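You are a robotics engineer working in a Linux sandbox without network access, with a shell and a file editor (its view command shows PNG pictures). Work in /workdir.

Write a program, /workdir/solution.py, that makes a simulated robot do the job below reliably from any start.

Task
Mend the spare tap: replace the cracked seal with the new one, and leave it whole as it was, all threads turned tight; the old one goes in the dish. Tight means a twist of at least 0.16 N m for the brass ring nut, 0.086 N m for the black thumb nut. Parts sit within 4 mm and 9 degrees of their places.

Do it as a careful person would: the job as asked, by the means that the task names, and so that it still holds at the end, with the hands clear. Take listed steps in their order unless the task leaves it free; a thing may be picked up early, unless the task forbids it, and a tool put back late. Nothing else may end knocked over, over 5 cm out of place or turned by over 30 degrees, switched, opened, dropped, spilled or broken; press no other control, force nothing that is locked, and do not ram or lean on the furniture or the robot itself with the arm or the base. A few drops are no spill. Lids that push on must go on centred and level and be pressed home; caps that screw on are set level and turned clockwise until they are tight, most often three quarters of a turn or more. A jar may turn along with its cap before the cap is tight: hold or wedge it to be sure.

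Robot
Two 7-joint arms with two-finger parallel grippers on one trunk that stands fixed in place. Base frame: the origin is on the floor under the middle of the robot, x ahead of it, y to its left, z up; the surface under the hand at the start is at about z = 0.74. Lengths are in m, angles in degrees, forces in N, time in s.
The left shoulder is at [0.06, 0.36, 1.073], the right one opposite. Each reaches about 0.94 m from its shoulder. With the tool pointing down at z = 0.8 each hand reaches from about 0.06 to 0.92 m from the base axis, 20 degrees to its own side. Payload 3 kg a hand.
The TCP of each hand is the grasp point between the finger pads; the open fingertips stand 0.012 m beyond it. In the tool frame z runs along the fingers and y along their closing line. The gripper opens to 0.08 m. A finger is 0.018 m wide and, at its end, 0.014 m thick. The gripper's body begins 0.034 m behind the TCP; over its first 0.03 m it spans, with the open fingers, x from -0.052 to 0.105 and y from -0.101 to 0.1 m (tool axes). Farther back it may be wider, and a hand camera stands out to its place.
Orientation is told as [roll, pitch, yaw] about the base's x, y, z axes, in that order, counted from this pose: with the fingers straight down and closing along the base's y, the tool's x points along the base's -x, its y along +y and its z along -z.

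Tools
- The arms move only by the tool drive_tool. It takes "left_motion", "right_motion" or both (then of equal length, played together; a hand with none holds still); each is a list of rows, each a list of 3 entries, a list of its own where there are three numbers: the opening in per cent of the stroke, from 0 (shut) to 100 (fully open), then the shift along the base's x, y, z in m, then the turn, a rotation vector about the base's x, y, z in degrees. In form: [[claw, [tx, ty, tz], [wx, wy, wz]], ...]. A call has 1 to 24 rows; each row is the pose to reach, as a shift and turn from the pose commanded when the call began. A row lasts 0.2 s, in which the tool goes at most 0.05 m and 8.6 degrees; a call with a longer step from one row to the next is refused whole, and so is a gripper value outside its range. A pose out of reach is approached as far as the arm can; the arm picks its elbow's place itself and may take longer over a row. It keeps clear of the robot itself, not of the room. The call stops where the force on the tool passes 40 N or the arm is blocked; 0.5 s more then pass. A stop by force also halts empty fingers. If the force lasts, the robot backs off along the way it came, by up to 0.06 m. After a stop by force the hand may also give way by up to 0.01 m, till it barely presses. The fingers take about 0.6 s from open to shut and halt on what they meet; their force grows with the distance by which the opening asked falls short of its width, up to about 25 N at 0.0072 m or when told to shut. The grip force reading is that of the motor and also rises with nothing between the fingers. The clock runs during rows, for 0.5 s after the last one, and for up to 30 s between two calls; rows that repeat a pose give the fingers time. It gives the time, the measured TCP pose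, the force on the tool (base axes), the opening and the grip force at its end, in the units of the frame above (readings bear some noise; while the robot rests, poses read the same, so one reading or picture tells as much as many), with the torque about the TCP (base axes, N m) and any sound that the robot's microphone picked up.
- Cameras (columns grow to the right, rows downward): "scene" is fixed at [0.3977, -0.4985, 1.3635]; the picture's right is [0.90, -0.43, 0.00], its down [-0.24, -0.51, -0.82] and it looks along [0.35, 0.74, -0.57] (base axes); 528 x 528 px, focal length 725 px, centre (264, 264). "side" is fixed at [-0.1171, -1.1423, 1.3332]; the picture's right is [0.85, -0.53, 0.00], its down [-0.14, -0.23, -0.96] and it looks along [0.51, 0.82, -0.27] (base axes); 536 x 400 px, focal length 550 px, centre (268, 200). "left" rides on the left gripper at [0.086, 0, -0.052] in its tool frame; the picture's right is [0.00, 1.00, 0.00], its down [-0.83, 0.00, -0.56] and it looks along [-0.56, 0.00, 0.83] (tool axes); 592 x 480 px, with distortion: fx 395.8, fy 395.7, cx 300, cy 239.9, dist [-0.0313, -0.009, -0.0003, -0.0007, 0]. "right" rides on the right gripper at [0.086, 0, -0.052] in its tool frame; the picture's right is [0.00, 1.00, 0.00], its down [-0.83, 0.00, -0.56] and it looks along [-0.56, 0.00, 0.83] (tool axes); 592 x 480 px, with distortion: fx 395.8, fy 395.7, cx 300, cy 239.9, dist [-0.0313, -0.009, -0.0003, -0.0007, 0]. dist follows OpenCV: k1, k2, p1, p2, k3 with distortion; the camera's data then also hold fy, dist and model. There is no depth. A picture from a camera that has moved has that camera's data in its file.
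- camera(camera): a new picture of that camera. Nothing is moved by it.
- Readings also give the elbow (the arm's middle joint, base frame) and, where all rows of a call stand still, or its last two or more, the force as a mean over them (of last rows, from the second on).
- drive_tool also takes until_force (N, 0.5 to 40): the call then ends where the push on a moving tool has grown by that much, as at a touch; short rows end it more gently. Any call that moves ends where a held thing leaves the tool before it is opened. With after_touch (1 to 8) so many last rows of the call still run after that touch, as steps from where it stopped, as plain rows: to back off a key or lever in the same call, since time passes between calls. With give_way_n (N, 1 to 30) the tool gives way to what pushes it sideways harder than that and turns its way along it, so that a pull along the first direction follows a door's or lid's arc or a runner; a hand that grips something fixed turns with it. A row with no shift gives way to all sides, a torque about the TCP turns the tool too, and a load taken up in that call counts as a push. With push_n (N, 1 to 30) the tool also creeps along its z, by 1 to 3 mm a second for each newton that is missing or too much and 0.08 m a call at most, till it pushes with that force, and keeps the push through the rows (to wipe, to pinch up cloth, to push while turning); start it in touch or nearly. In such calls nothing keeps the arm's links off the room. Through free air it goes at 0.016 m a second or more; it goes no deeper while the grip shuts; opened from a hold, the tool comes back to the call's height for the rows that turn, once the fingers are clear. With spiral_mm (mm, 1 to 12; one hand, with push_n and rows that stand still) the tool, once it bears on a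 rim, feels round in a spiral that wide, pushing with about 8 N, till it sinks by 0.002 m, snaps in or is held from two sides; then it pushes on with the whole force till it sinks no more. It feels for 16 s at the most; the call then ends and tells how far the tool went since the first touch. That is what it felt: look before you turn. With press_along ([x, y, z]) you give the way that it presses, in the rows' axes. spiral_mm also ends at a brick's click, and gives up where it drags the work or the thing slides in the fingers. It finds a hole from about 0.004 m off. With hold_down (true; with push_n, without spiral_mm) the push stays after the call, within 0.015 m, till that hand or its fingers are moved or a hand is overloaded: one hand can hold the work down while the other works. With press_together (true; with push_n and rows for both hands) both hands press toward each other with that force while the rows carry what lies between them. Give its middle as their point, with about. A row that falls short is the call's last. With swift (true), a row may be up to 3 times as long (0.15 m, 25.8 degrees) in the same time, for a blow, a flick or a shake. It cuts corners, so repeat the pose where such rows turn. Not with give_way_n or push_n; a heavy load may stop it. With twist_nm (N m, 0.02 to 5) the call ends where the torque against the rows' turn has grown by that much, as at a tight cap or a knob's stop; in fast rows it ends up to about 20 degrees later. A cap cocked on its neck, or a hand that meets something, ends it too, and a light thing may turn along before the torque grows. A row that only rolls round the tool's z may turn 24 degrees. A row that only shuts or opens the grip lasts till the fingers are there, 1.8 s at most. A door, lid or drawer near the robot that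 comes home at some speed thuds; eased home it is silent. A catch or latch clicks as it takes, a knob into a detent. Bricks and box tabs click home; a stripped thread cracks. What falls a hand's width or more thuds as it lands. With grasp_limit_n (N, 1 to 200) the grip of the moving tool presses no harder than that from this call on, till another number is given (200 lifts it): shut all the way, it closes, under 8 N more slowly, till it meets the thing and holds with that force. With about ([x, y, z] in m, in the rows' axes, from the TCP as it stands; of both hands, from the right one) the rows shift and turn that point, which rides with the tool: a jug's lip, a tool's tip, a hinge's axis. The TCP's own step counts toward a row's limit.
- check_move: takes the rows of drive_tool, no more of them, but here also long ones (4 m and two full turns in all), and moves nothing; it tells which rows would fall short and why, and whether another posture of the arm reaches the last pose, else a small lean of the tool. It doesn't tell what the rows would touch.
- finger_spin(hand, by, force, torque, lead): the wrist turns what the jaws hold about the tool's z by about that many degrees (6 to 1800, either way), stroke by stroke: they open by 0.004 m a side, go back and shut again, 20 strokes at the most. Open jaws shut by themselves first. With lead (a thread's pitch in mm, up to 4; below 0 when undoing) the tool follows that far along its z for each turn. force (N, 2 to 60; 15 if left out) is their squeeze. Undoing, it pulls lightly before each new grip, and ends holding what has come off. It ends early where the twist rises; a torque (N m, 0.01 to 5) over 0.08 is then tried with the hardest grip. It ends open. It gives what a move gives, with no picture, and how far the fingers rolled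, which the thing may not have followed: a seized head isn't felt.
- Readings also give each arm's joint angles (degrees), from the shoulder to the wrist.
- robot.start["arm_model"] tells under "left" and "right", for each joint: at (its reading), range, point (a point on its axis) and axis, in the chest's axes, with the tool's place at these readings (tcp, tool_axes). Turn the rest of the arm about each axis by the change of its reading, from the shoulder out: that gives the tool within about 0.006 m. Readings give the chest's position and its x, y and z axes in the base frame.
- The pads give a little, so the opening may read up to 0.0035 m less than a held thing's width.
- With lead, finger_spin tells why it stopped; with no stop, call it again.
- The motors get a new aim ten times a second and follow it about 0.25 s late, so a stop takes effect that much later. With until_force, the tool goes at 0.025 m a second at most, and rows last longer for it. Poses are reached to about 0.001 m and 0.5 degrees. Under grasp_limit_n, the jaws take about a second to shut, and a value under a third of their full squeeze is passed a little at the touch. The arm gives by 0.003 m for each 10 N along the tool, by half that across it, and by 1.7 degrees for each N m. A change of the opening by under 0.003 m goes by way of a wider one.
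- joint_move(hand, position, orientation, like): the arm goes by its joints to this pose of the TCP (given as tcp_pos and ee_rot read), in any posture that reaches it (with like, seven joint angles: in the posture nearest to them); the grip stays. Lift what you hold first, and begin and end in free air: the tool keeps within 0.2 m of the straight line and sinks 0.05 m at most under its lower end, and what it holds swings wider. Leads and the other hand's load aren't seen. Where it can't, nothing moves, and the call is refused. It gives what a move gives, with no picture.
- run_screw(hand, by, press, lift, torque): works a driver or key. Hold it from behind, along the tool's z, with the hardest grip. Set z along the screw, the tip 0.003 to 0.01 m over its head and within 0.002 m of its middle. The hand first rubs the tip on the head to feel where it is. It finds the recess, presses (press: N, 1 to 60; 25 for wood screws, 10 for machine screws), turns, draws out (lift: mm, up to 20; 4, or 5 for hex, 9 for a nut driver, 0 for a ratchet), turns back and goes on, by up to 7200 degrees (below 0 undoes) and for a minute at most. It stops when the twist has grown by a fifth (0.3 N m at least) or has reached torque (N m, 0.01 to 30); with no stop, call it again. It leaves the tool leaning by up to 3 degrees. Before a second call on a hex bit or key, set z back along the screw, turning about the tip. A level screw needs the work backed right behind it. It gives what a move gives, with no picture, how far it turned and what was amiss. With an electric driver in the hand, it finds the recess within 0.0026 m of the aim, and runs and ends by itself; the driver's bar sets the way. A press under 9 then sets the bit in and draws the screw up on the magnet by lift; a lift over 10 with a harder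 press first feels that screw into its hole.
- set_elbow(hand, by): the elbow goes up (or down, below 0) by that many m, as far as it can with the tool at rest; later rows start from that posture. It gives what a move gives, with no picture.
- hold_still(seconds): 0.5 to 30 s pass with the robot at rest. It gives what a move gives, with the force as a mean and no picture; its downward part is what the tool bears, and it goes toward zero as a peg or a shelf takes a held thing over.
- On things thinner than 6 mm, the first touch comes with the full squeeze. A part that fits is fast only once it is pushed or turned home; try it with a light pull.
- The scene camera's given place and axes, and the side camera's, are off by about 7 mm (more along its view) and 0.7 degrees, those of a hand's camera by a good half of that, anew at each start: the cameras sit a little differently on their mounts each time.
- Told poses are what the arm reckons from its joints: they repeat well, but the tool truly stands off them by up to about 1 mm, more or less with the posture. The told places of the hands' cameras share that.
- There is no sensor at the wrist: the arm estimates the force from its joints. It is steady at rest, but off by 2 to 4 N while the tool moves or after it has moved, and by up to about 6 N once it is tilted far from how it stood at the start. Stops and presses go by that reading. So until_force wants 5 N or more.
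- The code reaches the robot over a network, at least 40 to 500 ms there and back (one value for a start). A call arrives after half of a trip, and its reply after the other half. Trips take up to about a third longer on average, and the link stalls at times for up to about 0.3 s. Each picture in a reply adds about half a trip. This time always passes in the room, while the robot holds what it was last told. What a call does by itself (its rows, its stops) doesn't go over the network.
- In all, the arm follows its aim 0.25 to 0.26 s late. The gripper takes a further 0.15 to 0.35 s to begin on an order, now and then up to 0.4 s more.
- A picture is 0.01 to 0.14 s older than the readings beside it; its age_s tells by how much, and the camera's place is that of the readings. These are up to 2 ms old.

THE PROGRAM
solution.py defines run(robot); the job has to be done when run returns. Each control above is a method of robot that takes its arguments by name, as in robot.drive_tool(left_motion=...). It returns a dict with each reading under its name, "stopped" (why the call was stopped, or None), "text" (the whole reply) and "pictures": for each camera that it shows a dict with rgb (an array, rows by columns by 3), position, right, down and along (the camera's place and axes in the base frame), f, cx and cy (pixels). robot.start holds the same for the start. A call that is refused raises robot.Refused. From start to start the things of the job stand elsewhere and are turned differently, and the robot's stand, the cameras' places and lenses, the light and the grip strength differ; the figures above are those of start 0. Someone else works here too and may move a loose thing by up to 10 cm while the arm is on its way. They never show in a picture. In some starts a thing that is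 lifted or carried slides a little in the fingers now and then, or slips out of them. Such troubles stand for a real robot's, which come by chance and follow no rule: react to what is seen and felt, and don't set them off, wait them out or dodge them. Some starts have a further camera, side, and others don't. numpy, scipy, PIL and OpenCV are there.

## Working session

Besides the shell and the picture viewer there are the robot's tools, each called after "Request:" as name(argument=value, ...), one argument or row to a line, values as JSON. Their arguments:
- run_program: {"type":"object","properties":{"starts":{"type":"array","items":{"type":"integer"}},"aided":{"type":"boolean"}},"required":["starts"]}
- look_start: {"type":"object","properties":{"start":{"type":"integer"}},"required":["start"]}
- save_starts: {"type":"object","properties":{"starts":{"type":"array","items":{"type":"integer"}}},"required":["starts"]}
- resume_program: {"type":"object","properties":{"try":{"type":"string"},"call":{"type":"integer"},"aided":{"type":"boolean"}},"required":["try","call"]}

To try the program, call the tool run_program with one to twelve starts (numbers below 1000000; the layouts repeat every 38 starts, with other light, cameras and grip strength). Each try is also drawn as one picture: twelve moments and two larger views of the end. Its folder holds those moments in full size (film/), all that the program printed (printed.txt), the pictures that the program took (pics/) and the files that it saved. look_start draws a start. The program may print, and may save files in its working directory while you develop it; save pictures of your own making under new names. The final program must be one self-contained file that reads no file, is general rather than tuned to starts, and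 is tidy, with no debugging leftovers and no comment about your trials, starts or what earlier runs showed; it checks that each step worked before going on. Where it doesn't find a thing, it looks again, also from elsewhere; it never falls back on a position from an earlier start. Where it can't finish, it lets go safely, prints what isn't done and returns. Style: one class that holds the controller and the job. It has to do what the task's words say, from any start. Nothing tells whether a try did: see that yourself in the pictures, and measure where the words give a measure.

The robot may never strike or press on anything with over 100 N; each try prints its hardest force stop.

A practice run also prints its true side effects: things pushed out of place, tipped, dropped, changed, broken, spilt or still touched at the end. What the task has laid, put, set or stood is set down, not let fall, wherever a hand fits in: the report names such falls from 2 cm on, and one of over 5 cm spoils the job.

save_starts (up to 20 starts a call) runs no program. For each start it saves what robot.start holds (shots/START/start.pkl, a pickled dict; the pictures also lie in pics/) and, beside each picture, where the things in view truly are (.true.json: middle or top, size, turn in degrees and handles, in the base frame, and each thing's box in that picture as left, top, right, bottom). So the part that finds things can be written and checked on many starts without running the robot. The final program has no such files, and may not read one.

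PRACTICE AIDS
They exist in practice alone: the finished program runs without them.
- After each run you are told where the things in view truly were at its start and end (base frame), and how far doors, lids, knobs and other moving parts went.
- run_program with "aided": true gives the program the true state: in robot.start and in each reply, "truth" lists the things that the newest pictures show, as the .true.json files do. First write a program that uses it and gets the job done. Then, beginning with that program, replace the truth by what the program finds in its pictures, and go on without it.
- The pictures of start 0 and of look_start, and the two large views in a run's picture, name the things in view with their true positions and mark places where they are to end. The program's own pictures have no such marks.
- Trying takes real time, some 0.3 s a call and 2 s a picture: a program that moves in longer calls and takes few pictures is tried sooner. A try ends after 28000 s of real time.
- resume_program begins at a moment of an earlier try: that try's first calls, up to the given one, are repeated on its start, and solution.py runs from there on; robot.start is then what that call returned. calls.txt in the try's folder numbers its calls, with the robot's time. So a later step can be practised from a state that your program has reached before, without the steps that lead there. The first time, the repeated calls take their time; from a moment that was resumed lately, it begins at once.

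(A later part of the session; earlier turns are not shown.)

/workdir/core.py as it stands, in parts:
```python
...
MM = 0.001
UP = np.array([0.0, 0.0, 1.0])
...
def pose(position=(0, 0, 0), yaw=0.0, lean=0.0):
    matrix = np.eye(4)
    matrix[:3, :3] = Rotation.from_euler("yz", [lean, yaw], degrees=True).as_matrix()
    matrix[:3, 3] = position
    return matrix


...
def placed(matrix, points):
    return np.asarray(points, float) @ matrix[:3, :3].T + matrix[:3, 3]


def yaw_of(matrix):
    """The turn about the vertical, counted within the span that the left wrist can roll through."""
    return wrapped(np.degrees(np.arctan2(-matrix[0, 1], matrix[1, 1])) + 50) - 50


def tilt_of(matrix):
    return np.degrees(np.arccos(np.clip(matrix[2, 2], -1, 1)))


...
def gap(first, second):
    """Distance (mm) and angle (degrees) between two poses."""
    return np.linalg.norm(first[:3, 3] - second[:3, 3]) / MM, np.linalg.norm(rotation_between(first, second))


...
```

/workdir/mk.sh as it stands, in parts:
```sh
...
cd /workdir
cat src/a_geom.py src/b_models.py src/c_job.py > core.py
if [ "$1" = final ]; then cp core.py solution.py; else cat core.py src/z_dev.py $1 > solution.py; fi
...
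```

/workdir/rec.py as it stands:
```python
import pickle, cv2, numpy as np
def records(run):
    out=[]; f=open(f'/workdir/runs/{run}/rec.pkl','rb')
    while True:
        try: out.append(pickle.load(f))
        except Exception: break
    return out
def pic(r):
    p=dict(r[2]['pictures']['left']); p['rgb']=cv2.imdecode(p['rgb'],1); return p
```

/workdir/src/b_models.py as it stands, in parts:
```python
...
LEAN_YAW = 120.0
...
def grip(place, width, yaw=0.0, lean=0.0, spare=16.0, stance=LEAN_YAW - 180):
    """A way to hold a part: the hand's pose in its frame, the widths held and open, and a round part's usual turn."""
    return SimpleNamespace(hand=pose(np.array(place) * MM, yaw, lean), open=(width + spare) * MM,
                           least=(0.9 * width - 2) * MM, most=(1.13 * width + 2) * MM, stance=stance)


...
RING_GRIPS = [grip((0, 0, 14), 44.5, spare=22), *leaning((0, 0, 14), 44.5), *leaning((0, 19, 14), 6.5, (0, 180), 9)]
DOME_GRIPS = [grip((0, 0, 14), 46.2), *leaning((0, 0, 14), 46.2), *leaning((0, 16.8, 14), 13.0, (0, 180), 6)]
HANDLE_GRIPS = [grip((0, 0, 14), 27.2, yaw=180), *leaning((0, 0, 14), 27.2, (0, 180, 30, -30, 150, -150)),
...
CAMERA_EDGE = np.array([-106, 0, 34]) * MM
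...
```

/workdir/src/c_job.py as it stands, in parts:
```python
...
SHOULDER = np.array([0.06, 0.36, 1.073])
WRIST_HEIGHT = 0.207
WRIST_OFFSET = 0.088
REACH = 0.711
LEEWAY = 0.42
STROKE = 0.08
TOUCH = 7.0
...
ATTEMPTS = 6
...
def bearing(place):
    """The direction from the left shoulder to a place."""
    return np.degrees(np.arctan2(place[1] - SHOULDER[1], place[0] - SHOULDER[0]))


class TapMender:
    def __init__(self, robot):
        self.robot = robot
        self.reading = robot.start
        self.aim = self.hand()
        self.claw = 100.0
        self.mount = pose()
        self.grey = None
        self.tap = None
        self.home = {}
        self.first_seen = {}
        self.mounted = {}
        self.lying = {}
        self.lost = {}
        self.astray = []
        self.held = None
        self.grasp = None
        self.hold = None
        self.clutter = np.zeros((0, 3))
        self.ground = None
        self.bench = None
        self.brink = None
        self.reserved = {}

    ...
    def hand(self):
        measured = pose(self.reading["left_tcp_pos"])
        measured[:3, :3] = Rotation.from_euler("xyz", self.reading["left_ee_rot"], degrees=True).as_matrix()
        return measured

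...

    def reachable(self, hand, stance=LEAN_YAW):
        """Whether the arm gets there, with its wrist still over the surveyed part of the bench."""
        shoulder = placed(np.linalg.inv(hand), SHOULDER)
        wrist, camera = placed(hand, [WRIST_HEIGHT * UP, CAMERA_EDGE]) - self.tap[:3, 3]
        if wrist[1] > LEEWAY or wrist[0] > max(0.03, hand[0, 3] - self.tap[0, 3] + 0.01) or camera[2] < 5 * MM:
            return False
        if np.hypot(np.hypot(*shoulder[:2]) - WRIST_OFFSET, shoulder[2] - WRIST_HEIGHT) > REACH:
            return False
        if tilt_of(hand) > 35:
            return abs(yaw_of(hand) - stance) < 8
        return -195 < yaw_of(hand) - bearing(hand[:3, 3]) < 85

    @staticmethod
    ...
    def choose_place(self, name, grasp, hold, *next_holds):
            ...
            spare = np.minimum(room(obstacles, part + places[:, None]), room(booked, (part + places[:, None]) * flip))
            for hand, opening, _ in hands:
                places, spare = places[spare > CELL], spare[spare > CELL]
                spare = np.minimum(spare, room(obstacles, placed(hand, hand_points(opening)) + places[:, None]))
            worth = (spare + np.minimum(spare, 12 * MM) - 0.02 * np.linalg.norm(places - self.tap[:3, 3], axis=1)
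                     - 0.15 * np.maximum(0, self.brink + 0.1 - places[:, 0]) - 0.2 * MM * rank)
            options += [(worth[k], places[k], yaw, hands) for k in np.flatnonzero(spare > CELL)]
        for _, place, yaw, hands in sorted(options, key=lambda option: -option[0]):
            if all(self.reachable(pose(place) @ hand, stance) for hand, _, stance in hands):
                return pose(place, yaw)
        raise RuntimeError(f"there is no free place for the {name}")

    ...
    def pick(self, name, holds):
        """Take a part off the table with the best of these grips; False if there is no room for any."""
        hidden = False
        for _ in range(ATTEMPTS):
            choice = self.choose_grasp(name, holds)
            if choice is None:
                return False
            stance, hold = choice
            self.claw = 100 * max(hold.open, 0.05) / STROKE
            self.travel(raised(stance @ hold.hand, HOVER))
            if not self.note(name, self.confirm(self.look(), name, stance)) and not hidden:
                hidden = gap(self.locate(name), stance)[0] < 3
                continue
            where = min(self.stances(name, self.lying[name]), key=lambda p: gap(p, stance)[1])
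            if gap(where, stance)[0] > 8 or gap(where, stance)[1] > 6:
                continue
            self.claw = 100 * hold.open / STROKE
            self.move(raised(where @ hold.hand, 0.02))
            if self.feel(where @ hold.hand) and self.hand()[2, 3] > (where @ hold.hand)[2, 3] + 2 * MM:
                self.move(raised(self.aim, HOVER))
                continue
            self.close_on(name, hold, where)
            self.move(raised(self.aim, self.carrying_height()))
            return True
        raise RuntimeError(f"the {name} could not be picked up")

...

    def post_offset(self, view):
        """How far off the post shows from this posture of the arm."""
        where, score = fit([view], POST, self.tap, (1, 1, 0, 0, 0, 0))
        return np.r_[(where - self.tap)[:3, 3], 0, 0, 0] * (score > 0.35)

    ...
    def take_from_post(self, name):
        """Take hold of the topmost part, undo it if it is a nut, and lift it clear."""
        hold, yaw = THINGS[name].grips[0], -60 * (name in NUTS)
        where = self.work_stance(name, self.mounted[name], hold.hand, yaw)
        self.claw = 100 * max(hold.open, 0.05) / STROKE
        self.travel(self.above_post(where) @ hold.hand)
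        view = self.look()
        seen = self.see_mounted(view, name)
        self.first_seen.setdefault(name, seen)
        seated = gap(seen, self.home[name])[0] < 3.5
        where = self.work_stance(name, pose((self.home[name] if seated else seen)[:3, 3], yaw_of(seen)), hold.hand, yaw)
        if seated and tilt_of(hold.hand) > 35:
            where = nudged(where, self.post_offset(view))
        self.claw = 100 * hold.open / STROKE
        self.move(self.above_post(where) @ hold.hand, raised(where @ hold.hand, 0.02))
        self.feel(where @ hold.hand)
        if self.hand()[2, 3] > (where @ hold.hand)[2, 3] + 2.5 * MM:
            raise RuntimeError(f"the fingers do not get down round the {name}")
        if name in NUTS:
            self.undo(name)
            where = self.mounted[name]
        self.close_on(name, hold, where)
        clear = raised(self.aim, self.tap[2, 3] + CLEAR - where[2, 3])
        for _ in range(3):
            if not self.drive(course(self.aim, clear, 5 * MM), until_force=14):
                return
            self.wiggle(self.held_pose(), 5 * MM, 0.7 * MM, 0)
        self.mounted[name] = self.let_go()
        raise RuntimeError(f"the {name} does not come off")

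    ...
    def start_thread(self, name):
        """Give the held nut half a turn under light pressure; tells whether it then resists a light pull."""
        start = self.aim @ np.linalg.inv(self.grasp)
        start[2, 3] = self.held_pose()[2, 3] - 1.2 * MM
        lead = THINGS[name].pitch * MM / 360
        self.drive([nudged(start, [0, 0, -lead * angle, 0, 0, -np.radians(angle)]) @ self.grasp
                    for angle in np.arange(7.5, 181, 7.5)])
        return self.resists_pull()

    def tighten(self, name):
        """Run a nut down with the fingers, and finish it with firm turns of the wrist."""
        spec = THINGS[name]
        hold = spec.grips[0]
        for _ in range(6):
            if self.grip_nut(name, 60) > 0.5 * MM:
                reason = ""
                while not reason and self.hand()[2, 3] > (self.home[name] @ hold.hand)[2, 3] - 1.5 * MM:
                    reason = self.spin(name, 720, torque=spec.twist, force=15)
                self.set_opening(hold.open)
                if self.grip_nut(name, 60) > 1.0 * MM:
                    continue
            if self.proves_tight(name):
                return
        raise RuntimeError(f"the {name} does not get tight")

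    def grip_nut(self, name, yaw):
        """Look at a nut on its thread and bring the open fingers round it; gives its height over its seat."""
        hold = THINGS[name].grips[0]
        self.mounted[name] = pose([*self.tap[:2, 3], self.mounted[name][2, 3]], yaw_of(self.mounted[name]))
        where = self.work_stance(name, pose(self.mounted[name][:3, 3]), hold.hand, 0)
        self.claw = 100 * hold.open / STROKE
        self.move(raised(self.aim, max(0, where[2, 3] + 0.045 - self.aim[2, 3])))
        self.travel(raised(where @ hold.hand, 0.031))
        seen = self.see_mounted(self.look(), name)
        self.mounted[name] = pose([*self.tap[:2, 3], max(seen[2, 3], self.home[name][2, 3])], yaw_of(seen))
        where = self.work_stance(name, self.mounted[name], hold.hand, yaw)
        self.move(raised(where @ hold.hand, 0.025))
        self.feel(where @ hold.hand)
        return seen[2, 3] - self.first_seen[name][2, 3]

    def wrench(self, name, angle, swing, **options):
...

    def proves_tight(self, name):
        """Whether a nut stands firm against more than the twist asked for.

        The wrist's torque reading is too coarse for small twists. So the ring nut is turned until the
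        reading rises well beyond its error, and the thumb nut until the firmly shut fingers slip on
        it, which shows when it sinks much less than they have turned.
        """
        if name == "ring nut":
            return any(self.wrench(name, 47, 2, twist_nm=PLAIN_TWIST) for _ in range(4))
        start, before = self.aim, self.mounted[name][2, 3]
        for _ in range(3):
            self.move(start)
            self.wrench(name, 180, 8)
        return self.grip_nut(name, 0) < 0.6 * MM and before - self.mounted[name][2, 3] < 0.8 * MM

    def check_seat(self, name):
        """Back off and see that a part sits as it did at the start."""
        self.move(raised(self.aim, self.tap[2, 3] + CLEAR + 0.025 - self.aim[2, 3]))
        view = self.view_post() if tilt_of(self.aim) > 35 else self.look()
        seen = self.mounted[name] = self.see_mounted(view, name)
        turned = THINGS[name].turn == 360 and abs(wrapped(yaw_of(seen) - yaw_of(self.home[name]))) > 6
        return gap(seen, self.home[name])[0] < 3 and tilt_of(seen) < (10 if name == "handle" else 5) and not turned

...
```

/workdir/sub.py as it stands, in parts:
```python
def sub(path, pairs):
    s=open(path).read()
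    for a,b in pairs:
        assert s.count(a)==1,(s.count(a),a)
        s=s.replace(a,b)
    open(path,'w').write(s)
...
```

```bash
cd /workdir && python3 slides.py 030 032 033 038 | grep -v "dome.* w 2[67]\|dome.* w 20\|dome.* w 19" | cut -c1-150
```

```text
030_start0 #82 brass ring nut [ 1. -1. -7.] z 89 tilt 1 w 44.4 44.0 17 rows 
032_start0 #82 brass ring nut [-43. -99. -99.] z 170 tilt 0 w 44.4 0.0 17 rows stopped in row 9 (left hand): the held thing left the tool; 
032_start17 #85 brass ring nut [-0.  1. -5.] z 93 tilt 1 w 44.3 44.0 15 rows 
032_start17 #144 new seal [-0.  1. -6.] z 92 tilt 1 w 48.3 47.5 12 rows 
032_start17 #245 chrome handle [  3.  -0. -31.] z 45 tilt 0 w 27.0 0.0 2 rows 
032_start17 #308 black thumb nut [-3.  0. -0.] z 140 tilt 0 w 20.0 20.0 23 rows 
032_start33 #82 brass ring nut [ 1. -1. -6.] z 89 tilt 1 w 44.5 44.1 17 rows 
032_start37 #66 chrome dome [ -0.   8. -75.] z 88 tilt 0 w 46.2 0.0 11 rows stopped in row 11 (left hand): the held thing left the tool;
032_start37 #99 brass ring nut [ 0. -0. -4.] z 92 tilt 2 w 44.3 44.1 13 rows 
033_start0 #81 brass ring nut [  1.   0. -27.] z 136 tilt 0 w 44.4 4.4 12 rows stopped in row 7 (left hand): the force on the tool changed 
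033_start3 #289 black thumb nut [-3. -1. -0.] z 140 tilt 0 w 20.0 20.0 23 rows 
033_start3 #293 black thumb nut [-3. -1.  0.] z 139 tilt 0 w 19.7 20.0 23 rows 
033_start3 #297 black thumb nut [-3. -1. -0.] z 140 tilt 0 w 19.7 19.7 23 rows 
033_start42 #82 brass ring nut [-0. -1. -6.] z 91 tilt 0 w 44.2 43.9 16 rows 
033_start42 #155 new seal [ 4.  0. -4.] z 171 tilt 2 w 47.9 47.3 10 rows 
033_start58 #181 brass ring nut [-0.  0. -3.] z 112 tilt 0 w 44.3 44.3 24 rows 
038_start25 #232 chrome dome [-0. -1. -5.] z 44 tilt 0 w 45.3 45.1 2 rows 
038_start25 #233 chrome dome [-13.  92. -62.] z 93 tilt 153 w 45.3 0.0 13 rows stopped in row 7 (left hand): the held thing left the tool; 
038_start26 #98 swivel spout [-0.  1. -3.] z 62 tilt 8 w 16.6 16.6 19 rows 
038_start30 #289 black thumb nut [ 3. -0. -0.] z 139 tilt 0 w 20.1 19.8 23 rows 
038_start30 #297 black thumb nut [ 4. -0. -0.] z 138 tilt 0 w 19.8 19.8 23 rows 
038_start34 #186 brass ring nut [-0.  0. -4.] z 112 tilt 0 w 44.4 44.4 24 rows 
038_start35 #193 brass ring nut [-38.  59. -99.] z 150 tilt 0 w 44.5 0.0 13 rows stopped in row 9 (left hand): the held thing left the tool; 
```

```bash
cd /workdir && cp -r src src_038 && python3 - <<'E'
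from sub import *
J='src/c_job.py'
sub(J,[
("REACH = 0.711\n","REACH = 0.715\n"),
("        self.first_seen = {}\n",""),
("        self.first_seen.setdefault(name, seen)\n        seated = gap(seen, self.home[name])[0] < 3.5\n","        seated = self.is_seated(name, seen)\n"),
('''    def reachable(self, hand, stance=LEAN_YAW):
        """Whether the arm gets there, with its wrist still over the surveyed part of the bench."""
        shoulder = placed(np.linalg.inv(hand), SHOULDER)
        wrist, camera = placed(hand, [WRIST_HEIGHT * UP, CAMERA_EDGE]) - self.tap[:3, 3]
        if wrist[1] > LEEWAY or wrist[0] > max(0.03, hand[0, 3] - self.tap[0, 3] + 0.01) or camera[2] < 5 * MM:
            return False
        if np.hypot(np.hypot(*shoulder[:2]) - WRIST_OFFSET, shoulder[2] - WRIST_HEIGHT) > REACH:
            return False
        if tilt_of(hand) > 35:
            return abs(yaw_of(hand) - stance) < 8
        return -195 < yaw_of(hand) - bearing(hand[:3, 3]) < 85
''','''    def reachable(self, hand, stance=LEAN_YAW, spare=0):
        """Whether the arm gets there, its wrist over the surveyed bench, with so many mm and degrees to spare."""
        shoulder = placed(np.linalg.inv(hand), SHOULDER)
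        wrist, camera = placed(hand, [WRIST_HEIGHT * UP, CAMERA_EDGE]) - self.tap[:3, 3]
        limits = np.array([max(0.035, hand[0, 3] - self.tap[0, 3] + 0.015), LEEWAY]) - spare * MM
        if (wrist[:2] > limits).any() or camera[2] < 5 * MM:
            return False
        if np.hypot(np.hypot(*shoulder[:2]) - WRIST_OFFSET, shoulder[2] - WRIST_HEIGHT) > REACH - spare * MM:
            return False
        if tilt_of(hand) > 35:
            return abs(yaw_of(hand) - stance) < 8
        return -198 + spare < yaw_of(hand) - bearing(hand[:3, 3]) < 88 - spare
'''),
("LEEWAY = 0.42\n","LEEWAY = 0.425\n"),
("self.reachable(pose(place) @ hand, stance) for","self.reachable(pose(place) @ hand, stance, 5) for"),
('''        for _ in range(6):
            if self.grip_nut(name, 60) > 0.5 * MM:
''','''        for _ in range(ATTEMPTS):
            height = self.grip_nut(name, 60)
            if height > 0.8 * MM:
'''),
('''                if self.grip_nut(name, 60) > 1.0 * MM:
                    continue
            if self.proves_tight(name):
                return
''','''                height = self.grip_nut(name, 60)
            if height < 2 * MM and self.proves_tight(name, height):
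                return
'''),
("        return seen[2, 3] - self.first_seen[name][2, 3]\n","        return seen[2, 3] - self.home[name][2, 3]\n"),
("    def proves_tight(self, name):\n        \"\"\"Whether a nut stands firm against more than the twist asked for.","    def proves_tight(self, name, height):\n        \"\"\"Whether a nut at this height over its seat stands firm against more than the twist asked for."),
("        start, before = self.aim, self.mounted[name][2, 3]\n","        start = self.aim\n"),
("        return self.grip_nut(name, 0) < 0.6 * MM and before - self.mounted[name][2, 3] < 0.8 * MM\n","        return height - self.grip_nut(name, 0) < 0.6 * MM\n"),
("        return gap(seen, self.home[name])[0] < 3 and tilt_of(seen)","        return self.is_seated(name, seen) and tilt_of(seen)"),
('''    def post_offset(self, view):''','''    def is_seated(self, name, seen):
        """Whether a part that shows at this pose is home; it cannot be lower than that."""
        offset = (seen - self.home[name])[:3, 3]
        return np.linalg.norm([*offset[:2], max(0, offset[2])]) < 3 * MM

    def post_offset(self, view):'''),
])
sub('src/b_models.py',[("DOME_GRIPS = [grip((0, 0, 14), 46.2),","DOME_GRIPS = [grip((0, 0, 13), 46.2),")])
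E
./mk.sh; grep -n "first_seen" src/*.py; grep -h "shut<close_on" -A1 runs/03[38]_start*/log.txt | grep -B1 "T chrome dome" | grep shut | awk '{print $6,$7,$8,$(NF)}' | tr '\n' ';' | cut -c1-1500
```

```text
p[794.9 115.4 852.0] pop'];p[745.9 422.9 754.4] w45.8;p[794.1 314.8 754.2] w45.8;p[795.9 164.3 852.5] pop'];p[663.8 365.7 754.3] w46.2;p[795.1 114.9 853.1] pop'];p[594.6 -94.5 754.6] w45.9;p[624.9 86.5 754.3] w45.2;p[795.4 426.2 754.1] w46.3;p[614.2 183.7 754.4] w45.3;p[655.9 -75.6 754.5] w45.4;p[774.9 416.5 754.8] w45.7;p[635.7 -25.2 754.4] w45.8;p[654.1 94.4 754.2] w45.8;p[635.2 -25.1 754.1] w45.6;
```

Request:
run_program(
  starts=[191,195,198,209,218,222,223,227,225,215,212,199],
  aided=true,
)

```text
start 191: the program ran to its end; ended at 1464 s after 378 calls; force stops 0; side effects: none; picture: runs/039_start191/film.png
truly, at the start (base frame, m): new seal middle [0.685, 0.039, 0.744], turned -109.0 degrees; swivel spout middle [0.759, 0.063, 0.814], turned -125.0 degrees; chrome handle middle [0.761, 0.115, 0.858], turned -90.0 degrees; brass ring nut middle [0.795, 0.115, 0.832], turned -90.0 degrees; chrome dome middle [0.795, 0.115, 0.845], turned -90.0 degrees; black thumb nut middle [0.795, 0.115, 0.871], turned -90.0 degrees; cracked seal middle [0.795, 0.115, 0.775], turned -90.0 degrees; dish inside top [0.705, 0.261, 0.744], turned -68.0 degrees; short siphon middle [0.76, -0.17, 0.827], turned -90.0 degrees; air valve middle [0.64, -0.19, 0.756], turned -90.0 degrees; wooden valve holder middle [0.64, -0.19, 0.748], turned -90.0 degrees; neck gasket middle [0.635, -0.285, 0.747], turned -90.0 degrees; pump chamber middle [0.725, -0.27, 0.764], turned -90.0 degrees; wooden siphon holder middle [0.76, -0.17, 0.77], turned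 -90.0 degrees; small pump flask middle [0.76, -0.423, 0.817], turned -90.0 degrees; flask spout middle [0.616, -0.405, 0.751], turned -170.0 degrees
truly, at the end (base frame, m): new seal middle [0.795, 0.115, 0.776], turned -139.0 degrees; swivel spout middle [0.76, 0.062, 0.813], turned -124.0 degrees; chrome handle middle [0.761, 0.115, 0.858], turned -90.0 degrees; brass ring nut middle [0.795, 0.115, 0.832], turned 89.0 degrees; chrome dome middle [0.795, 0.115, 0.845], turned -71.0 degrees; black thumb nut middle [0.795, 0.115, 0.871], turned -31.0 degrees; cracked seal middle [0.628, 0.315, 0.748], turned 177.0 degrees; dish inside top [0.629, 0.314, 0.744], turned 0.0 degrees; dish middle [0.629, 0.314, 0.751], turned 0.0 degrees; flask spout middle [0.616, -0.405, 0.751], turned -170.0 degrees; neck gasket middle [0.635, -0.285, 0.747], turned -90.0 degrees; small pump flask middle [0.76, -0.423, 0.817], turned -90.0 degrees
truly, parts that move: door lever turns from 0 (shut) to 40 (open) degrees: -0 at the start, -0 to -0 on the way, -0 at the end
find the tap
plan where to lay the parts
take off the thumb nut
take off the handle
take off the dome
take off the ring nut
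  the ring nut slipped out of the fingers
take off the spout
clear round the tap
  the fingers shut at 4 mm, not on the ring nut
  the fingers shut at 4 mm, not on the ring nut
  the fingers shut at 4 mm, not on the ring nut
  the fingers shut at 4 mm, not on the ring nut
take off the old seal
put the old seal in the dish
fit the new seal
fit the spout
fit the ring nut
fit the dome
fit the handle
fit the thumb nut
see that the old seal is still in the dish
The tap is mended.
real 2497s cpu 76s sim 1464s calls 378

start 195: the program ran to its end; ended at 1448 s after 325 calls; force stops 0; side effects: none; picture: runs/039_start195/film.png
truly, at the start (base frame, m): new seal middle [0.656, 0.06, 0.744], turned 85.0 degrees; swivel spout middle [0.759, 0.063, 0.814], turned -125.0 degrees; chrome handle middle [0.761, 0.115, 0.858], turned -90.0 degrees; brass ring nut middle [0.795, 0.115, 0.832], turned -90.0 degrees; chrome dome middle [0.795, 0.115, 0.845], turned -90.0 degrees; black thumb nut middle [0.795, 0.115, 0.871], turned -90.0 degrees; cracked seal middle [0.795, 0.115, 0.775], turned -90.0 degrees; dish inside top [0.75, 0.283, 0.744], turned -103.0 degrees; short siphon middle [0.76, -0.17, 0.827], turned -90.0 degrees; air valve middle [0.64, -0.19, 0.756], turned -90.0 degrees; wooden siphon holder middle [0.76, -0.17, 0.77], turned -90.0 degrees; wooden valve holder middle [0.64, -0.19, 0.748], turned -90.0 degrees; pump chamber middle [0.725, -0.27, 0.764], turned -90.0 degrees; neck gasket middle [0.635, -0.285, 0.747], turned -90.0 degrees; flask leaflet middle [0.957, -0.245, 0.883], turned -90.0 degrees; small pump flask middle [0.76, -0.423, 0.817], turned -90.0 degrees
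truly, at the end (base frame, m): new seal middle [0.795, 0.115, 0.776], turned 100.0 degrees; swivel spout middle [0.759, 0.063, 0.813], turned -125.0 degrees; chrome handle middle [0.761, 0.115, 0.858], turned -90.0 degrees; brass ring nut middle [0.795, 0.115, 0.832], turned -153.0 degrees; chrome dome middle [0.795, 0.115, 0.845], turned -90.0 degrees; black thumb nut middle [0.795, 0.115, 0.871], turned -27.0 degrees; cracked seal middle [0.752, 0.284, 0.748], turned 76.0 degrees; dish inside top [0.75, 0.283, 0.744], turned -103.0 degrees; dish middle [0.75, 0.283, 0.751], turned -103.0 degrees; flask spout middle [0.616, -0.405, 0.751], turned -170.0 degrees; neck gasket middle [0.635, -0.285, 0.747], turned -90.0 degrees; small pump flask middle [0.76, -0.423, 0.817], turned -90.0 degrees
truly, parts that move: door lever turns from 0 (shut) to 40 (open) degrees: -0 at the start, -0 to -0 on the way, -0 at the end
find the tap
plan where to lay the parts
take off the thumb nut
take off the handle
take off the dome
take off the ring nut
  the ring nut slipped out of the fingers
take off the spout
clear round the tap
take off the old seal
put the old seal in the dish
fit the new seal
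fit the spout
fit the ring nut
fit the dome
fit the handle
fit the thumb nut
see that the old seal is still in the dish
The tap is mended.
real 2584s cpu 58s sim 1448s calls 325

start 198: the program ran to its end; ended at 1589 s after 437 calls; force stops 0; side effects: none; picture: runs/039_start198/film.png
truly, at the start (base frame, m): new seal middle [0.702, 0.018, 0.744], turned 92.0 degrees; swivel spout middle [0.759, 0.063, 0.814], turned -125.0 degrees; chrome handle middle [0.761, 0.115, 0.858], turned -90.0 degrees; brass ring nut middle [0.795, 0.115, 0.832], turned -90.0 degrees; chrome dome middle [0.795, 0.115, 0.845], turned -90.0 degrees; black thumb nut middle [0.795, 0.115, 0.871], turned -90.0 degrees; cracked seal middle [0.795, 0.115, 0.775], turned -90.0 degrees; dish inside top [0.738, 0.276, 0.744], turned -98.0 degrees; short siphon middle [0.76, -0.17, 0.827], turned -90.0 degrees; air valve middle [0.64, -0.19, 0.756], turned -90.0 degrees; wooden valve holder middle [0.64, -0.19, 0.748], turned -90.0 degrees; neck gasket middle [0.635, -0.285, 0.747], turned -90.0 degrees; pump chamber middle [0.725, -0.27, 0.764], turned -90.0 degrees; wooden siphon holder middle [0.76, -0.17, 0.77], turned -90.0 degrees; dish middle [0.738, 0.276, 0.751], turned -98.0 degrees; small pump flask middle [0.76, -0.423, 0.817], turned -90.0 degrees
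truly, at the end (base frame, m): new seal middle [0.795, 0.115, 0.776], turned -169.0 degrees; swivel spout middle [0.758, 0.064, 0.813], turned -126.0 degrees; chrome handle middle [0.761, 0.115, 0.858], turned -90.0 degrees; brass ring nut middle [0.795, 0.115, 0.832], turned -153.0 degrees; chrome dome middle [0.795, 0.115, 0.845], turned -168.0 degrees; black thumb nut middle [0.795, 0.115, 0.871], turned -23.0 degrees; cracked seal middle [0.739, 0.27, 0.748], turned -55.0 degrees; dish inside top [0.738, 0.276, 0.744], turned -98.0 degrees; dish middle [0.738, 0.276, 0.751], turned -98.0 degrees; flask spout middle [0.616, -0.405, 0.751], turned -170.0 degrees; neck gasket middle [0.635, -0.285, 0.747], turned -90.0 degrees; small pump flask middle [0.76, -0.423, 0.817], turned -90.0 degrees
truly, parts that move: door lever turns from 0 (shut) to 40 (open) degrees: -0 at the start, -0 to -0 on the way, -0 at the end
find the tap
plan where to lay the parts
take off the thumb nut
take off the handle
take off the dome
  the dome slipped out of the fingers
take off the ring nut
take off the spout
clear round the tap
  the dome is nowhere to be seen
take off the old seal
put the old seal in the dish
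fit the new seal
fit the spout
fit the ring nut
fit the dome
fit the handle
fit the thumb nut
see that the old seal is still in the dish
The tap is mended.
real 2756s cpu 91s sim 1589s calls 437

start 209: the program ran to its end; ended at 1427 s after 311 calls; force stops 0; side effects: none; picture: runs/039_start209/film.png
truly, at the start (base frame, m): new seal middle [0.671, 0.068, 0.744], turned -119.0 degrees; swivel spout middle [0.759, 0.063, 0.814], turned -125.0 degrees; chrome handle middle [0.761, 0.115, 0.858], turned -90.0 degrees; brass ring nut middle [0.795, 0.115, 0.832], turned -90.0 degrees; chrome dome middle [0.795, 0.115, 0.845], turned -90.0 degrees; black thumb nut middle [0.795, 0.115, 0.871], turned -90.0 degrees; cracked seal middle [0.795, 0.115, 0.775], turned -90.0 degrees; dish inside top [0.703, 0.275, 0.744], turned 60.0 degrees; short siphon middle [0.76, -0.17, 0.827], turned -90.0 degrees; air valve middle [0.64, -0.19, 0.756], turned -90.0 degrees; wooden valve holder middle [0.64, -0.19, 0.748], turned -90.0 degrees; door lever middle [0.489, 0.772, 1.021], turned to -0.0 degrees (shut 0.0, open 40.0); neck gasket middle [0.635, -0.285, 0.747], turned -90.0 degrees; wooden siphon holder middle [0.76, -0.17, 0.77], turned -90.0 degrees; pump chamber middle [0.725, -0.27, 0.764], turned -90.0 degrees; dish middle [0.703, 0.275, 0.751], turned 60.0 degrees
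truly, at the end (base frame, m): new seal middle [0.795, 0.115, 0.776], turned -117.0 degrees; swivel spout middle [0.759, 0.063, 0.813], turned -125.0 degrees; chrome handle middle [0.761, 0.115, 0.858], turned -91.0 degrees; brass ring nut middle [0.795, 0.115, 0.832], turned 29.0 degrees; chrome dome middle [0.795, 0.115, 0.845], turned -95.0 degrees; black thumb nut middle [0.795, 0.115, 0.871], turned -29.0 degrees; cracked seal middle [0.7, 0.275, 0.748], turned -122.0 degrees; dish inside top [0.703, 0.275, 0.744], turned 60.0 degrees; dish middle [0.703, 0.275, 0.751], turned 60.0 degrees; flask spout middle [0.616, -0.405, 0.751], turned -170.0 degrees; neck gasket middle [0.635, -0.285, 0.747], turned -90.0 degrees; small pump flask middle [0.76, -0.423, 0.817], turned -90.0 degrees
truly, parts that move: door lever turns from 0 (shut) to 40 (open) degrees: -0 at the start, -0 to -0 on the way, -0 at the end
find the tap
plan where to lay the parts
take off the thumb nut
take off the handle
take off the dome
take off the ring nut
take off the spout
clear round the tap
take off the old seal
put the old seal in the dish
fit the new seal
fit the spout
fit the ring nut
fit the dome
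fit the handle
fit the thumb nut
see that the old seal is still in the dish
The tap is mended.
real 2425s cpu 62s sim 1427s calls 311

start 218: the program ran to its end; ended at 1336 s after 314 calls; force stops 0; side effects: none; picture: runs/039_start218/film.png
truly, at the start (base frame, m): new seal middle [0.699, 0.073, 0.744], turned 106.0 degrees; swivel spout middle [0.759, 0.063, 0.814], turned -125.0 degrees; chrome handle middle [0.761, 0.115, 0.858], turned -90.0 degrees; brass ring nut middle [0.795, 0.115, 0.832], turned -90.0 degrees; chrome dome middle [0.795, 0.115, 0.845], turned -90.0 degrees; black thumb nut middle [0.795, 0.115, 0.871], turned -90.0 degrees; cracked seal middle [0.795, 0.115, 0.775], turned -90.0 degrees; dish inside top [0.666, 0.21, 0.744], turned -127.0 degrees; short siphon middle [0.76, -0.17, 0.827], turned -90.0 degrees; air valve middle [0.64, -0.19, 0.756], turned -90.0 degrees; door lever middle [0.489, 0.772, 1.021], turned to -0.0 degrees (shut 0.0, open 40.0); dish middle [0.666, 0.21, 0.751], turned -127.0 degrees; wooden valve holder middle [0.64, -0.19, 0.748], turned -90.0 degrees; neck gasket middle [0.635, -0.285, 0.747], turned -90.0 degrees
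truly, at the end (base frame, m): new seal middle [0.795, 0.115, 0.776], turned -147.0 degrees; swivel spout middle [0.758, 0.063, 0.813], turned -125.0 degrees; chrome handle middle [0.761, 0.115, 0.858], turned -90.0 degrees; brass ring nut middle [0.795, 0.115, 0.832], turned -153.0 degrees; chrome dome middle [0.795, 0.115, 0.845], turned -124.0 degrees; black thumb nut middle [0.795, 0.115, 0.871], turned 159.0 degrees; cracked seal middle [0.664, 0.21, 0.748], turned -120.0 degrees; dish inside top [0.666, 0.21, 0.744], turned -127.0 degrees; dish middle [0.666, 0.21, 0.751], turned -127.0 degrees; flask spout middle [0.616, -0.405, 0.751], turned -170.0 degrees; neck gasket middle [0.635, -0.285, 0.747], turned -90.0 degrees; small pump flask middle [0.76, -0.423, 0.817], turned -90.0 degrees
truly, parts that move: door lever turns from 0 (shut) to 40 (open) degrees: -0 at the start, -0 to -0 on the way, -0 at the end
find the tap
plan where to lay the parts
take off the thumb nut
take off the handle
take off the dome
take off the ring nut
take off the spout
clear round the tap
take off the old seal
put the old seal in the dish
fit the new seal
fit the spout
fit the ring nut
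fit the dome
fit the handle
fit the thumb nut
see that the old seal is still in the dish
The tap is mended.
real 2348s cpu 60s sim 1336s calls 314

start 222: the program ran to its end; ended at 1287 s after 297 calls; force stops 0; side effects: none; picture: runs/039_start222/film.png
truly, at the start (base frame, m): new seal middle [0.63, 0.007, 0.744], turned 24.0 degrees; swivel spout middle [0.759, 0.063, 0.814], turned -125.0 degrees; chrome handle middle [0.761, 0.115, 0.858], turned -90.0 degrees; brass ring nut middle [0.795, 0.115, 0.832], turned -90.0 degrees; chrome dome middle [0.795, 0.115, 0.845], turned -90.0 degrees; black thumb nut middle [0.795, 0.115, 0.871], turned -90.0 degrees; cracked seal middle [0.795, 0.115, 0.775], turned -90.0 degrees; dish inside top [0.7, 0.277, 0.744], turned -58.0 degrees; short siphon middle [0.76, -0.17, 0.827], turned -90.0 degrees; air valve middle [0.64, -0.19, 0.756], turned -90.0 degrees; wooden valve holder middle [0.64, -0.19, 0.748], turned -90.0 degrees; neck gasket middle [0.635, -0.285, 0.747], turned -90.0 degrees; pump chamber middle [0.725, -0.27, 0.764], turned -90.0 degrees; wooden siphon holder middle [0.76, -0.17, 0.77], turned -90.0 degrees; small pump flask middle [0.76, -0.423, 0.817], turned -90.0 degrees; flask spout middle [0.616, -0.405, 0.751], turned -170.0 degrees
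truly, at the end (base frame, m): new seal middle [0.795, 0.115, 0.776], turned 24.0 degrees; swivel spout middle [0.757, 0.064, 0.813], turned -126.0 degrees; chrome handle middle [0.761, 0.115, 0.858], turned -90.0 degrees; brass ring nut middle [0.795, 0.115, 0.832], turned 29.0 degrees; chrome dome middle [0.795, 0.115, 0.845], turned -90.0 degrees; black thumb nut middle [0.795, 0.115, 0.871], turned -24.0 degrees; cracked seal middle [0.701, 0.28, 0.748], turned 122.0 degrees; dish inside top [0.701, 0.277, 0.744], turned -58.0 degrees; dish middle [0.701, 0.277, 0.751], turned -58.0 degrees; flask spout middle [0.616, -0.405, 0.751], turned -170.0 degrees; neck gasket middle [0.635, -0.285, 0.747], turned -90.0 degrees; small pump flask middle [0.76, -0.423, 0.817], turned -90.0 degrees
truly, parts that move: door lever turns from 0 (shut) to 40 (open) degrees: -0 at the start, -0 to -0 on the way, -0 at the end
find the tap
plan where to lay the parts
take off the thumb nut
take off the handle
take off the dome
take off the ring nut
take off the spout
clear round the tap
take off the old seal
put the old seal in the dish
fit the new seal
fit the spout
fit the ring nut
fit the dome
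fit the handle
fit the thumb nut
see that the old seal is still in the dish
The tap is mended.
real 2389s cpu 51s sim 1287s calls 297

start 223: the program ran to its end; ended at 1331 s after 311 calls; force stops 0; side effects: none; picture: runs/039_start223/film.png
truly, at the start (base frame, m): new seal middle [0.661, 0.064, 0.744], turned -135.0 degrees; swivel spout middle [0.759, 0.063, 0.814], turned -125.0 degrees; chrome handle middle [0.761, 0.115, 0.858], turned -90.0 degrees; brass ring nut middle [0.795, 0.115, 0.832], turned -90.0 degrees; chrome dome middle [0.795, 0.115, 0.845], turned -90.0 degrees; black thumb nut middle [0.795, 0.115, 0.871], turned -90.0 degrees; cracked seal middle [0.795, 0.115, 0.775], turned -90.0 degrees; dish inside top [0.682, 0.193, 0.744], turned -115.0 degrees; short siphon middle [0.76, -0.17, 0.827], turned -90.0 degrees; air valve middle [0.64, -0.19, 0.756], turned -90.0 degrees; dish middle [0.682, 0.193, 0.751], turned -115.0 degrees; wooden valve holder middle [0.64, -0.19, 0.748], turned -90.0 degrees; wooden siphon holder middle [0.76, -0.17, 0.77], turned -90.0 degrees; pump chamber middle [0.725, -0.27, 0.764], turned -90.0 degrees; neck gasket middle [0.635, -0.285, 0.747], turned -90.0 degrees; flask leaflet middle [0.957, -0.245, 0.883], turned -90.0 degrees
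truly, at the end (base frame, m): new seal middle [0.795, 0.115, 0.776], turned -163.0 degrees; swivel spout middle [0.758, 0.063, 0.813], turned -126.0 degrees; chrome handle middle [0.761, 0.116, 0.858], turned -92.0 degrees; brass ring nut middle [0.795, 0.115, 0.832], turned 90.0 degrees; chrome dome middle [0.795, 0.115, 0.845], turned -85.0 degrees; black thumb nut middle [0.795, 0.115, 0.871], turned -15.0 degrees; cracked seal middle [0.679, 0.193, 0.748], turned -117.0 degrees; dish inside top [0.682, 0.193, 0.744], turned -115.0 degrees; dish middle [0.682, 0.193, 0.751], turned -115.0 degrees; flask spout middle [0.616, -0.405, 0.751], turned -170.0 degrees; neck gasket middle [0.635, -0.285, 0.747], turned -90.0 degrees; small pump flask middle [0.76, -0.423, 0.817], turned -90.0 degrees
truly, parts that move: door lever turns from 0 (shut) to 40 (open) degrees: -0 at the start, -0 to -0 on the way, -0 at the end
find the tap
plan where to lay the parts
take off the thumb nut
take off the handle
take off the dome
take off the ring nut
take off the spout
clear round the tap
take off the old seal
put the old seal in the dish
fit the new seal
fit the spout
fit the ring nut
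fit the dome
fit the handle
fit the thumb nut
see that the old seal is still in the dish
The tap is mended.
real 2363s cpu 54s sim 1331s calls 311

start 227: the program ran to its end; ended at 1313 s after 313 calls; force stops 0; side effects: none; picture: runs/039_start227/film.png
truly, at the start (base frame, m): new seal middle [0.682, -0.033, 0.744], turned 84.0 degrees; swivel spout middle [0.759, 0.063, 0.814], turned -125.0 degrees; chrome handle middle [0.761, 0.115, 0.858], turned -90.0 degrees; brass ring nut middle [0.795, 0.115, 0.832], turned -90.0 degrees; chrome dome middle [0.795, 0.115, 0.845], turned -90.0 degrees; black thumb nut middle [0.795, 0.115, 0.871], turned -90.0 degrees; cracked seal middle [0.795, 0.115, 0.775], turned -90.0 degrees; dish inside top [0.678, 0.259, 0.744], turned -57.0 degrees; short siphon middle [0.76, -0.17, 0.827], turned -90.0 degrees; air valve middle [0.64, -0.19, 0.756], turned -90.0 degrees; wooden valve holder middle [0.64, -0.19, 0.748], turned -90.0 degrees; pump chamber middle [0.725, -0.27, 0.764], turned -90.0 degrees; wooden siphon holder middle [0.76, -0.17, 0.77], turned -90.0 degrees; neck gasket middle [0.635, -0.285, 0.747], turned -90.0 degrees; dish middle [0.678, 0.259, 0.751], turned -57.0 degrees; small pump flask middle [0.76, -0.423, 0.817], turned -90.0 degrees
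truly, at the end (base frame, m): new seal middle [0.795, 0.115, 0.776], turned -132.0 degrees; swivel spout middle [0.759, 0.063, 0.813], turned -125.0 degrees; chrome handle middle [0.761, 0.115, 0.858], turned -90.0 degrees; brass ring nut middle [0.795, 0.115, 0.832], turned -152.0 degrees; chrome dome middle [0.795, 0.115, 0.845], turned -90.0 degrees; black thumb nut middle [0.795, 0.115, 0.871], turned -33.0 degrees; cracked seal middle [0.677, 0.256, 0.748], turned -49.0 degrees; dish inside top [0.678, 0.259, 0.744], turned -57.0 degrees; dish middle [0.678, 0.259, 0.751], turned -57.0 degrees; flask spout middle [0.616, -0.405, 0.751], turned -170.0 degrees; neck gasket middle [0.635, -0.285, 0.747], turned -90.0 degrees; small pump flask middle [0.76, -0.423, 0.817], turned -90.0 degrees
truly, parts that move: door lever turns from 0 (shut) to 40 (open) degrees: -0 at the start, -0 to -0 on the way, -0 at the end
find the tap
plan where to lay the parts
take off the thumb nut
take off the handle
take off the dome
take off the ring nut
take off the spout
clear round the tap
take off the old seal
put the old seal in the dish
fit the new seal
fit the spout
fit the ring nut
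fit the dome
fit the handle
fit the thumb nut
see that the old seal is still in the dish
The tap is mended.
real 2319s cpu 53s sim 1313s calls 313

start 225: the program ran to its end; ended at 1366 s after 313 calls; force stops 0; side effects: none; picture: runs/039_start225/film.png
truly, at the start (base frame, m): new seal middle [0.647, -0.066, 0.744], turned -63.0 degrees; swivel spout middle [0.759, 0.063, 0.814], turned -125.0 degrees; chrome handle middle [0.761, 0.115, 0.858], turned -90.0 degrees; brass ring nut middle [0.795, 0.115, 0.832], turned -90.0 degrees; chrome dome middle [0.795, 0.115, 0.845], turned -90.0 degrees; black thumb nut middle [0.795, 0.115, 0.871], turned -90.0 degrees; cracked seal middle [0.795, 0.115, 0.775], turned -90.0 degrees; dish inside top [0.715, 0.303, 0.744], turned -113.0 degrees; short siphon middle [0.76, -0.17, 0.827], turned -90.0 degrees; air valve middle [0.64, -0.19, 0.756], turned -90.0 degrees; wooden valve holder middle [0.64, -0.19, 0.748], turned -90.0 degrees; door lever middle [0.489, 0.772, 1.021], turned to -0.0 degrees (shut 0.0, open 40.0); dish middle [0.715, 0.303, 0.751], turned -113.0 degrees; neck gasket middle [0.635, -0.285, 0.747], turned -90.0 degrees
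truly, at the end (base frame, m): new seal middle [0.795, 0.114, 0.776], turned -26.0 degrees; swivel spout middle [0.758, 0.063, 0.813], turned -125.0 degrees; chrome handle middle [0.761, 0.115, 0.858], turned -90.0 degrees; brass ring nut middle [0.795, 0.115, 0.832], turned 29.0 degrees; chrome dome middle [0.795, 0.115, 0.845], turned -96.0 degrees; black thumb nut middle [0.795, 0.115, 0.871], turned -11.0 degrees; cracked seal middle [0.713, 0.302, 0.748], turned -111.0 degrees; dish inside top [0.715, 0.303, 0.744], turned -113.0 degrees; dish middle [0.715, 0.303, 0.751], turned -113.0 degrees; flask spout middle [0.616, -0.405, 0.751], turned -170.0 degrees; neck gasket middle [0.635, -0.285, 0.747], turned -90.0 degrees; small pump flask middle [0.76, -0.424, 0.817], turned -90.0 degrees
truly, parts that move: door lever turns from 0 (shut) to 40 (open) degrees: -0 at the start, -0 to -0 on the way, -0 at the end
find the tap
plan where to lay the parts
take off the thumb nut
take off the handle
take off the dome
take off the ring nut
take off the spout
clear round the tap
take off the old seal
put the old seal in the dish
fit the new seal
fit the spout
fit the ring nut
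fit the dome
fit the handle
fit the thumb nut
see that the old seal is still in the dish
The tap is mended.
real 2387s cpu 56s sim 1366s calls 313

start 215: the program ran to its end; ended at 1284 s after 312 calls; force stops 0; side effects: none; picture: runs/039_start215/film.png
truly, at the start (base frame, m): new seal middle [0.759, -0.05, 0.744], turned 39.0 degrees; swivel spout middle [0.759, 0.063, 0.814], turned -125.0 degrees; chrome handle middle [0.761, 0.115, 0.858], turned -90.0 degrees; brass ring nut middle [0.795, 0.115, 0.832], turned -90.0 degrees; chrome dome middle [0.795, 0.115, 0.845], turned -90.0 degrees; black thumb nut middle [0.795, 0.115, 0.871], turned -90.0 degrees; cracked seal middle [0.795, 0.115, 0.775], turned -90.0 degrees; dish inside top [0.686, 0.26, 0.744], turned 19.0 degrees; short siphon middle [0.76, -0.17, 0.827], turned -90.0 degrees; air valve middle [0.64, -0.19, 0.756], turned -90.0 degrees; wooden valve holder middle [0.64, -0.19, 0.748], turned -90.0 degrees; dish middle [0.686, 0.26, 0.751], turned 19.0 degrees; neck gasket middle [0.635, -0.285, 0.747], turned -90.0 degrees; pump chamber middle [0.725, -0.27, 0.764], turned -90.0 degrees; wooden siphon holder middle [0.76, -0.17, 0.77], turned -90.0 degrees
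truly, at the end (base frame, m): new seal middle [0.795, 0.115, 0.776], turned -38.0 degrees; swivel spout middle [0.759, 0.063, 0.813], turned -125.0 degrees; chrome handle middle [0.761, 0.115, 0.858], turned -90.0 degrees; brass ring nut middle [0.795, 0.115, 0.832], turned 29.0 degrees; chrome dome middle [0.795, 0.115, 0.845], turned -96.0 degrees; black thumb nut middle [0.795, 0.115, 0.871], turned -13.0 degrees; cracked seal middle [0.684, 0.261, 0.748], turned -167.0 degrees; dish inside top [0.686, 0.26, 0.744], turned 19.0 degrees; dish middle [0.686, 0.26, 0.751], turned 19.0 degrees; flask spout middle [0.616, -0.405, 0.751], turned -170.0 degrees; neck gasket middle [0.635, -0.285, 0.747], turned -90.0 degrees; small pump flask middle [0.76, -0.423, 0.817], turned -90.0 degrees
truly, parts that move: door lever turns from 0 (shut) to 40 (open) degrees: -0 at the start, -0 to -0 on the way, -0 at the end
find the tap
plan where to lay the parts
take off the thumb nut
take off the handle
take off the dome
take off the ring nut
take off the spout
clear round the tap
take off the old seal
put the old seal in the dish
fit the new seal
fit the spout
fit the ring nut
fit the dome
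fit the handle
fit the thumb nut
see that the old seal is still in the dish
The tap is mended.
real 2298s cpu 59s sim 1284s calls 312

start 212: the program ran to its end; ended at 1236 s after 299 calls; force stops 0; side effects: none; picture: runs/039_start212/film.png
truly, at the start (base frame, m): new seal middle [0.725, -0.034, 0.744], turned 31.0 degrees; swivel spout middle [0.759, 0.063, 0.814], turned -125.0 degrees; chrome handle middle [0.761, 0.115, 0.858], turned -90.0 degrees; brass ring nut middle [0.795, 0.115, 0.832], turned -90.0 degrees; chrome dome middle [0.795, 0.115, 0.845], turned -90.0 degrees; black thumb nut middle [0.795, 0.115, 0.871], turned -90.0 degrees; cracked seal middle [0.795, 0.115, 0.775], turned -90.0 degrees; dish inside top [0.785, 0.282, 0.744], turned -77.0 degrees; short siphon middle [0.76, -0.17, 0.827], turned -90.0 degrees; air valve middle [0.64, -0.19, 0.756], turned -90.0 degrees; pump chamber middle [0.725, -0.27, 0.764], turned -90.0 degrees; wooden valve holder middle [0.64, -0.19, 0.748], turned -90.0 degrees; wooden siphon holder middle [0.76, -0.17, 0.77], turned -90.0 degrees; neck gasket middle [0.635, -0.285, 0.747], turned -90.0 degrees; small pump flask middle [0.76, -0.423, 0.817], turned -90.0 degrees; flask leaflet middle [0.957, -0.245, 0.883], turned -90.0 degrees
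truly, at the end (base frame, m): new seal middle [0.795, 0.115, 0.776], turned 31.0 degrees; swivel spout middle [0.76, 0.062, 0.813], turned -124.0 degrees; chrome handle middle [0.761, 0.115, 0.858], turned -90.0 degrees; brass ring nut middle [0.795, 0.115, 0.832], turned 29.0 degrees; chrome dome middle [0.795, 0.115, 0.845], turned -85.0 degrees; black thumb nut middle [0.795, 0.115, 0.871], turned -31.0 degrees; cracked seal middle [0.783, 0.28, 0.748], turned -88.0 degrees; dish inside top [0.785, 0.282, 0.744], turned -77.0 degrees; flask spout middle [0.616, -0.405, 0.751], turned -170.0 degrees; dish middle [0.785, 0.282, 0.751], turned -77.0 degrees; neck gasket middle [0.635, -0.285, 0.747], turned -90.0 degrees; small pump flask middle [0.76, -0.423, 0.817], turned -90.0 degrees
truly, parts that move: door lever turns from 0 (shut) to 40 (open) degrees: -0 at the start, -0 to -0 on the way, -0 at the end
find the tap
plan where to lay the parts
take off the thumb nut
take off the handle
take off the dome
take off the ring nut
take off the spout
clear round the tap
take off the old seal
put the old seal in the dish
fit the new seal
fit the spout
fit the ring nut
fit the dome
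fit the handle
fit the thumb nut
see that the old seal is still in the dish
The tap is mended.
real 2260s cpu 49s sim 1236s calls 299

start 199: the program ran to its end; ended at 1283 s after 310 calls; force stops 0; side effects: none; picture: runs/039_start199/film.png
truly, at the start (base frame, m): new seal middle [0.64, -0.044, 0.744], turned 178.0 degrees; swivel spout middle [0.759, 0.063, 0.814], turned -125.0 degrees; chrome handle middle [0.761, 0.115, 0.858], turned -90.0 degrees; brass ring nut middle [0.795, 0.115, 0.832], turned -90.0 degrees; chrome dome middle [0.795, 0.115, 0.845], turned -90.0 degrees; black thumb nut middle [0.795, 0.115, 0.871], turned -90.0 degrees; cracked seal middle [0.795, 0.115, 0.775], turned -90.0 degrees; dish inside top [0.756, 0.262, 0.744], turned -102.0 degrees; short siphon middle [0.76, -0.17, 0.827], turned -90.0 degrees; air valve middle [0.64, -0.19, 0.756], turned -90.0 degrees; pump chamber middle [0.725, -0.27, 0.764], turned -90.0 degrees; wooden valve holder middle [0.64, -0.19, 0.748], turned -90.0 degrees; neck gasket middle [0.635, -0.285, 0.747], turned -90.0 degrees; wooden siphon holder middle [0.76, -0.17, 0.77], turned -90.0 degrees; small pump flask middle [0.76, -0.423, 0.817], turned -90.0 degrees; flask spout middle [0.616, -0.405, 0.751], turned -170.0 degrees
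truly, at the end (base frame, m): new seal middle [0.795, 0.115, 0.776], turned -152.0 degrees; swivel spout middle [0.758, 0.064, 0.813], turned -126.0 degrees; chrome handle middle [0.761, 0.115, 0.858], turned -90.0 degrees; brass ring nut middle [0.795, 0.115, 0.832], turned -30.0 degrees; chrome dome middle [0.795, 0.115, 0.845], turned -95.0 degrees; black thumb nut middle [0.795, 0.115, 0.871], turned -31.0 degrees; cracked seal middle [0.754, 0.26, 0.748], turned -96.0 degrees; dish inside top [0.756, 0.262, 0.744], turned -102.0 degrees; flask spout middle [0.616, -0.405, 0.751], turned -170.0 degrees; dish middle [0.756, 0.262, 0.751], turned -102.0 degrees; neck gasket middle [0.635, -0.285, 0.747], turned -90.0 degrees; small pump flask middle [0.76, -0.423, 0.817], turned -90.0 degrees
truly, parts that move: door lever turns from 0 (shut) to 40 (open) degrees: -0 at the start, -0 to -0 on the way, -0 at the end
find the tap
plan where to lay the parts
take off the thumb nut
take off the handle
take off the dome
take off the ring nut
take off the spout
clear round the tap
take off the old seal
put the old seal in the dish
fit the new seal
fit the spout
fit the ring nut
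fit the dome
fit the handle
fit the thumb nut
see that the old seal is still in the dish
The tap is mended.
real 2434s cpu 56s sim 1283s calls 310
```

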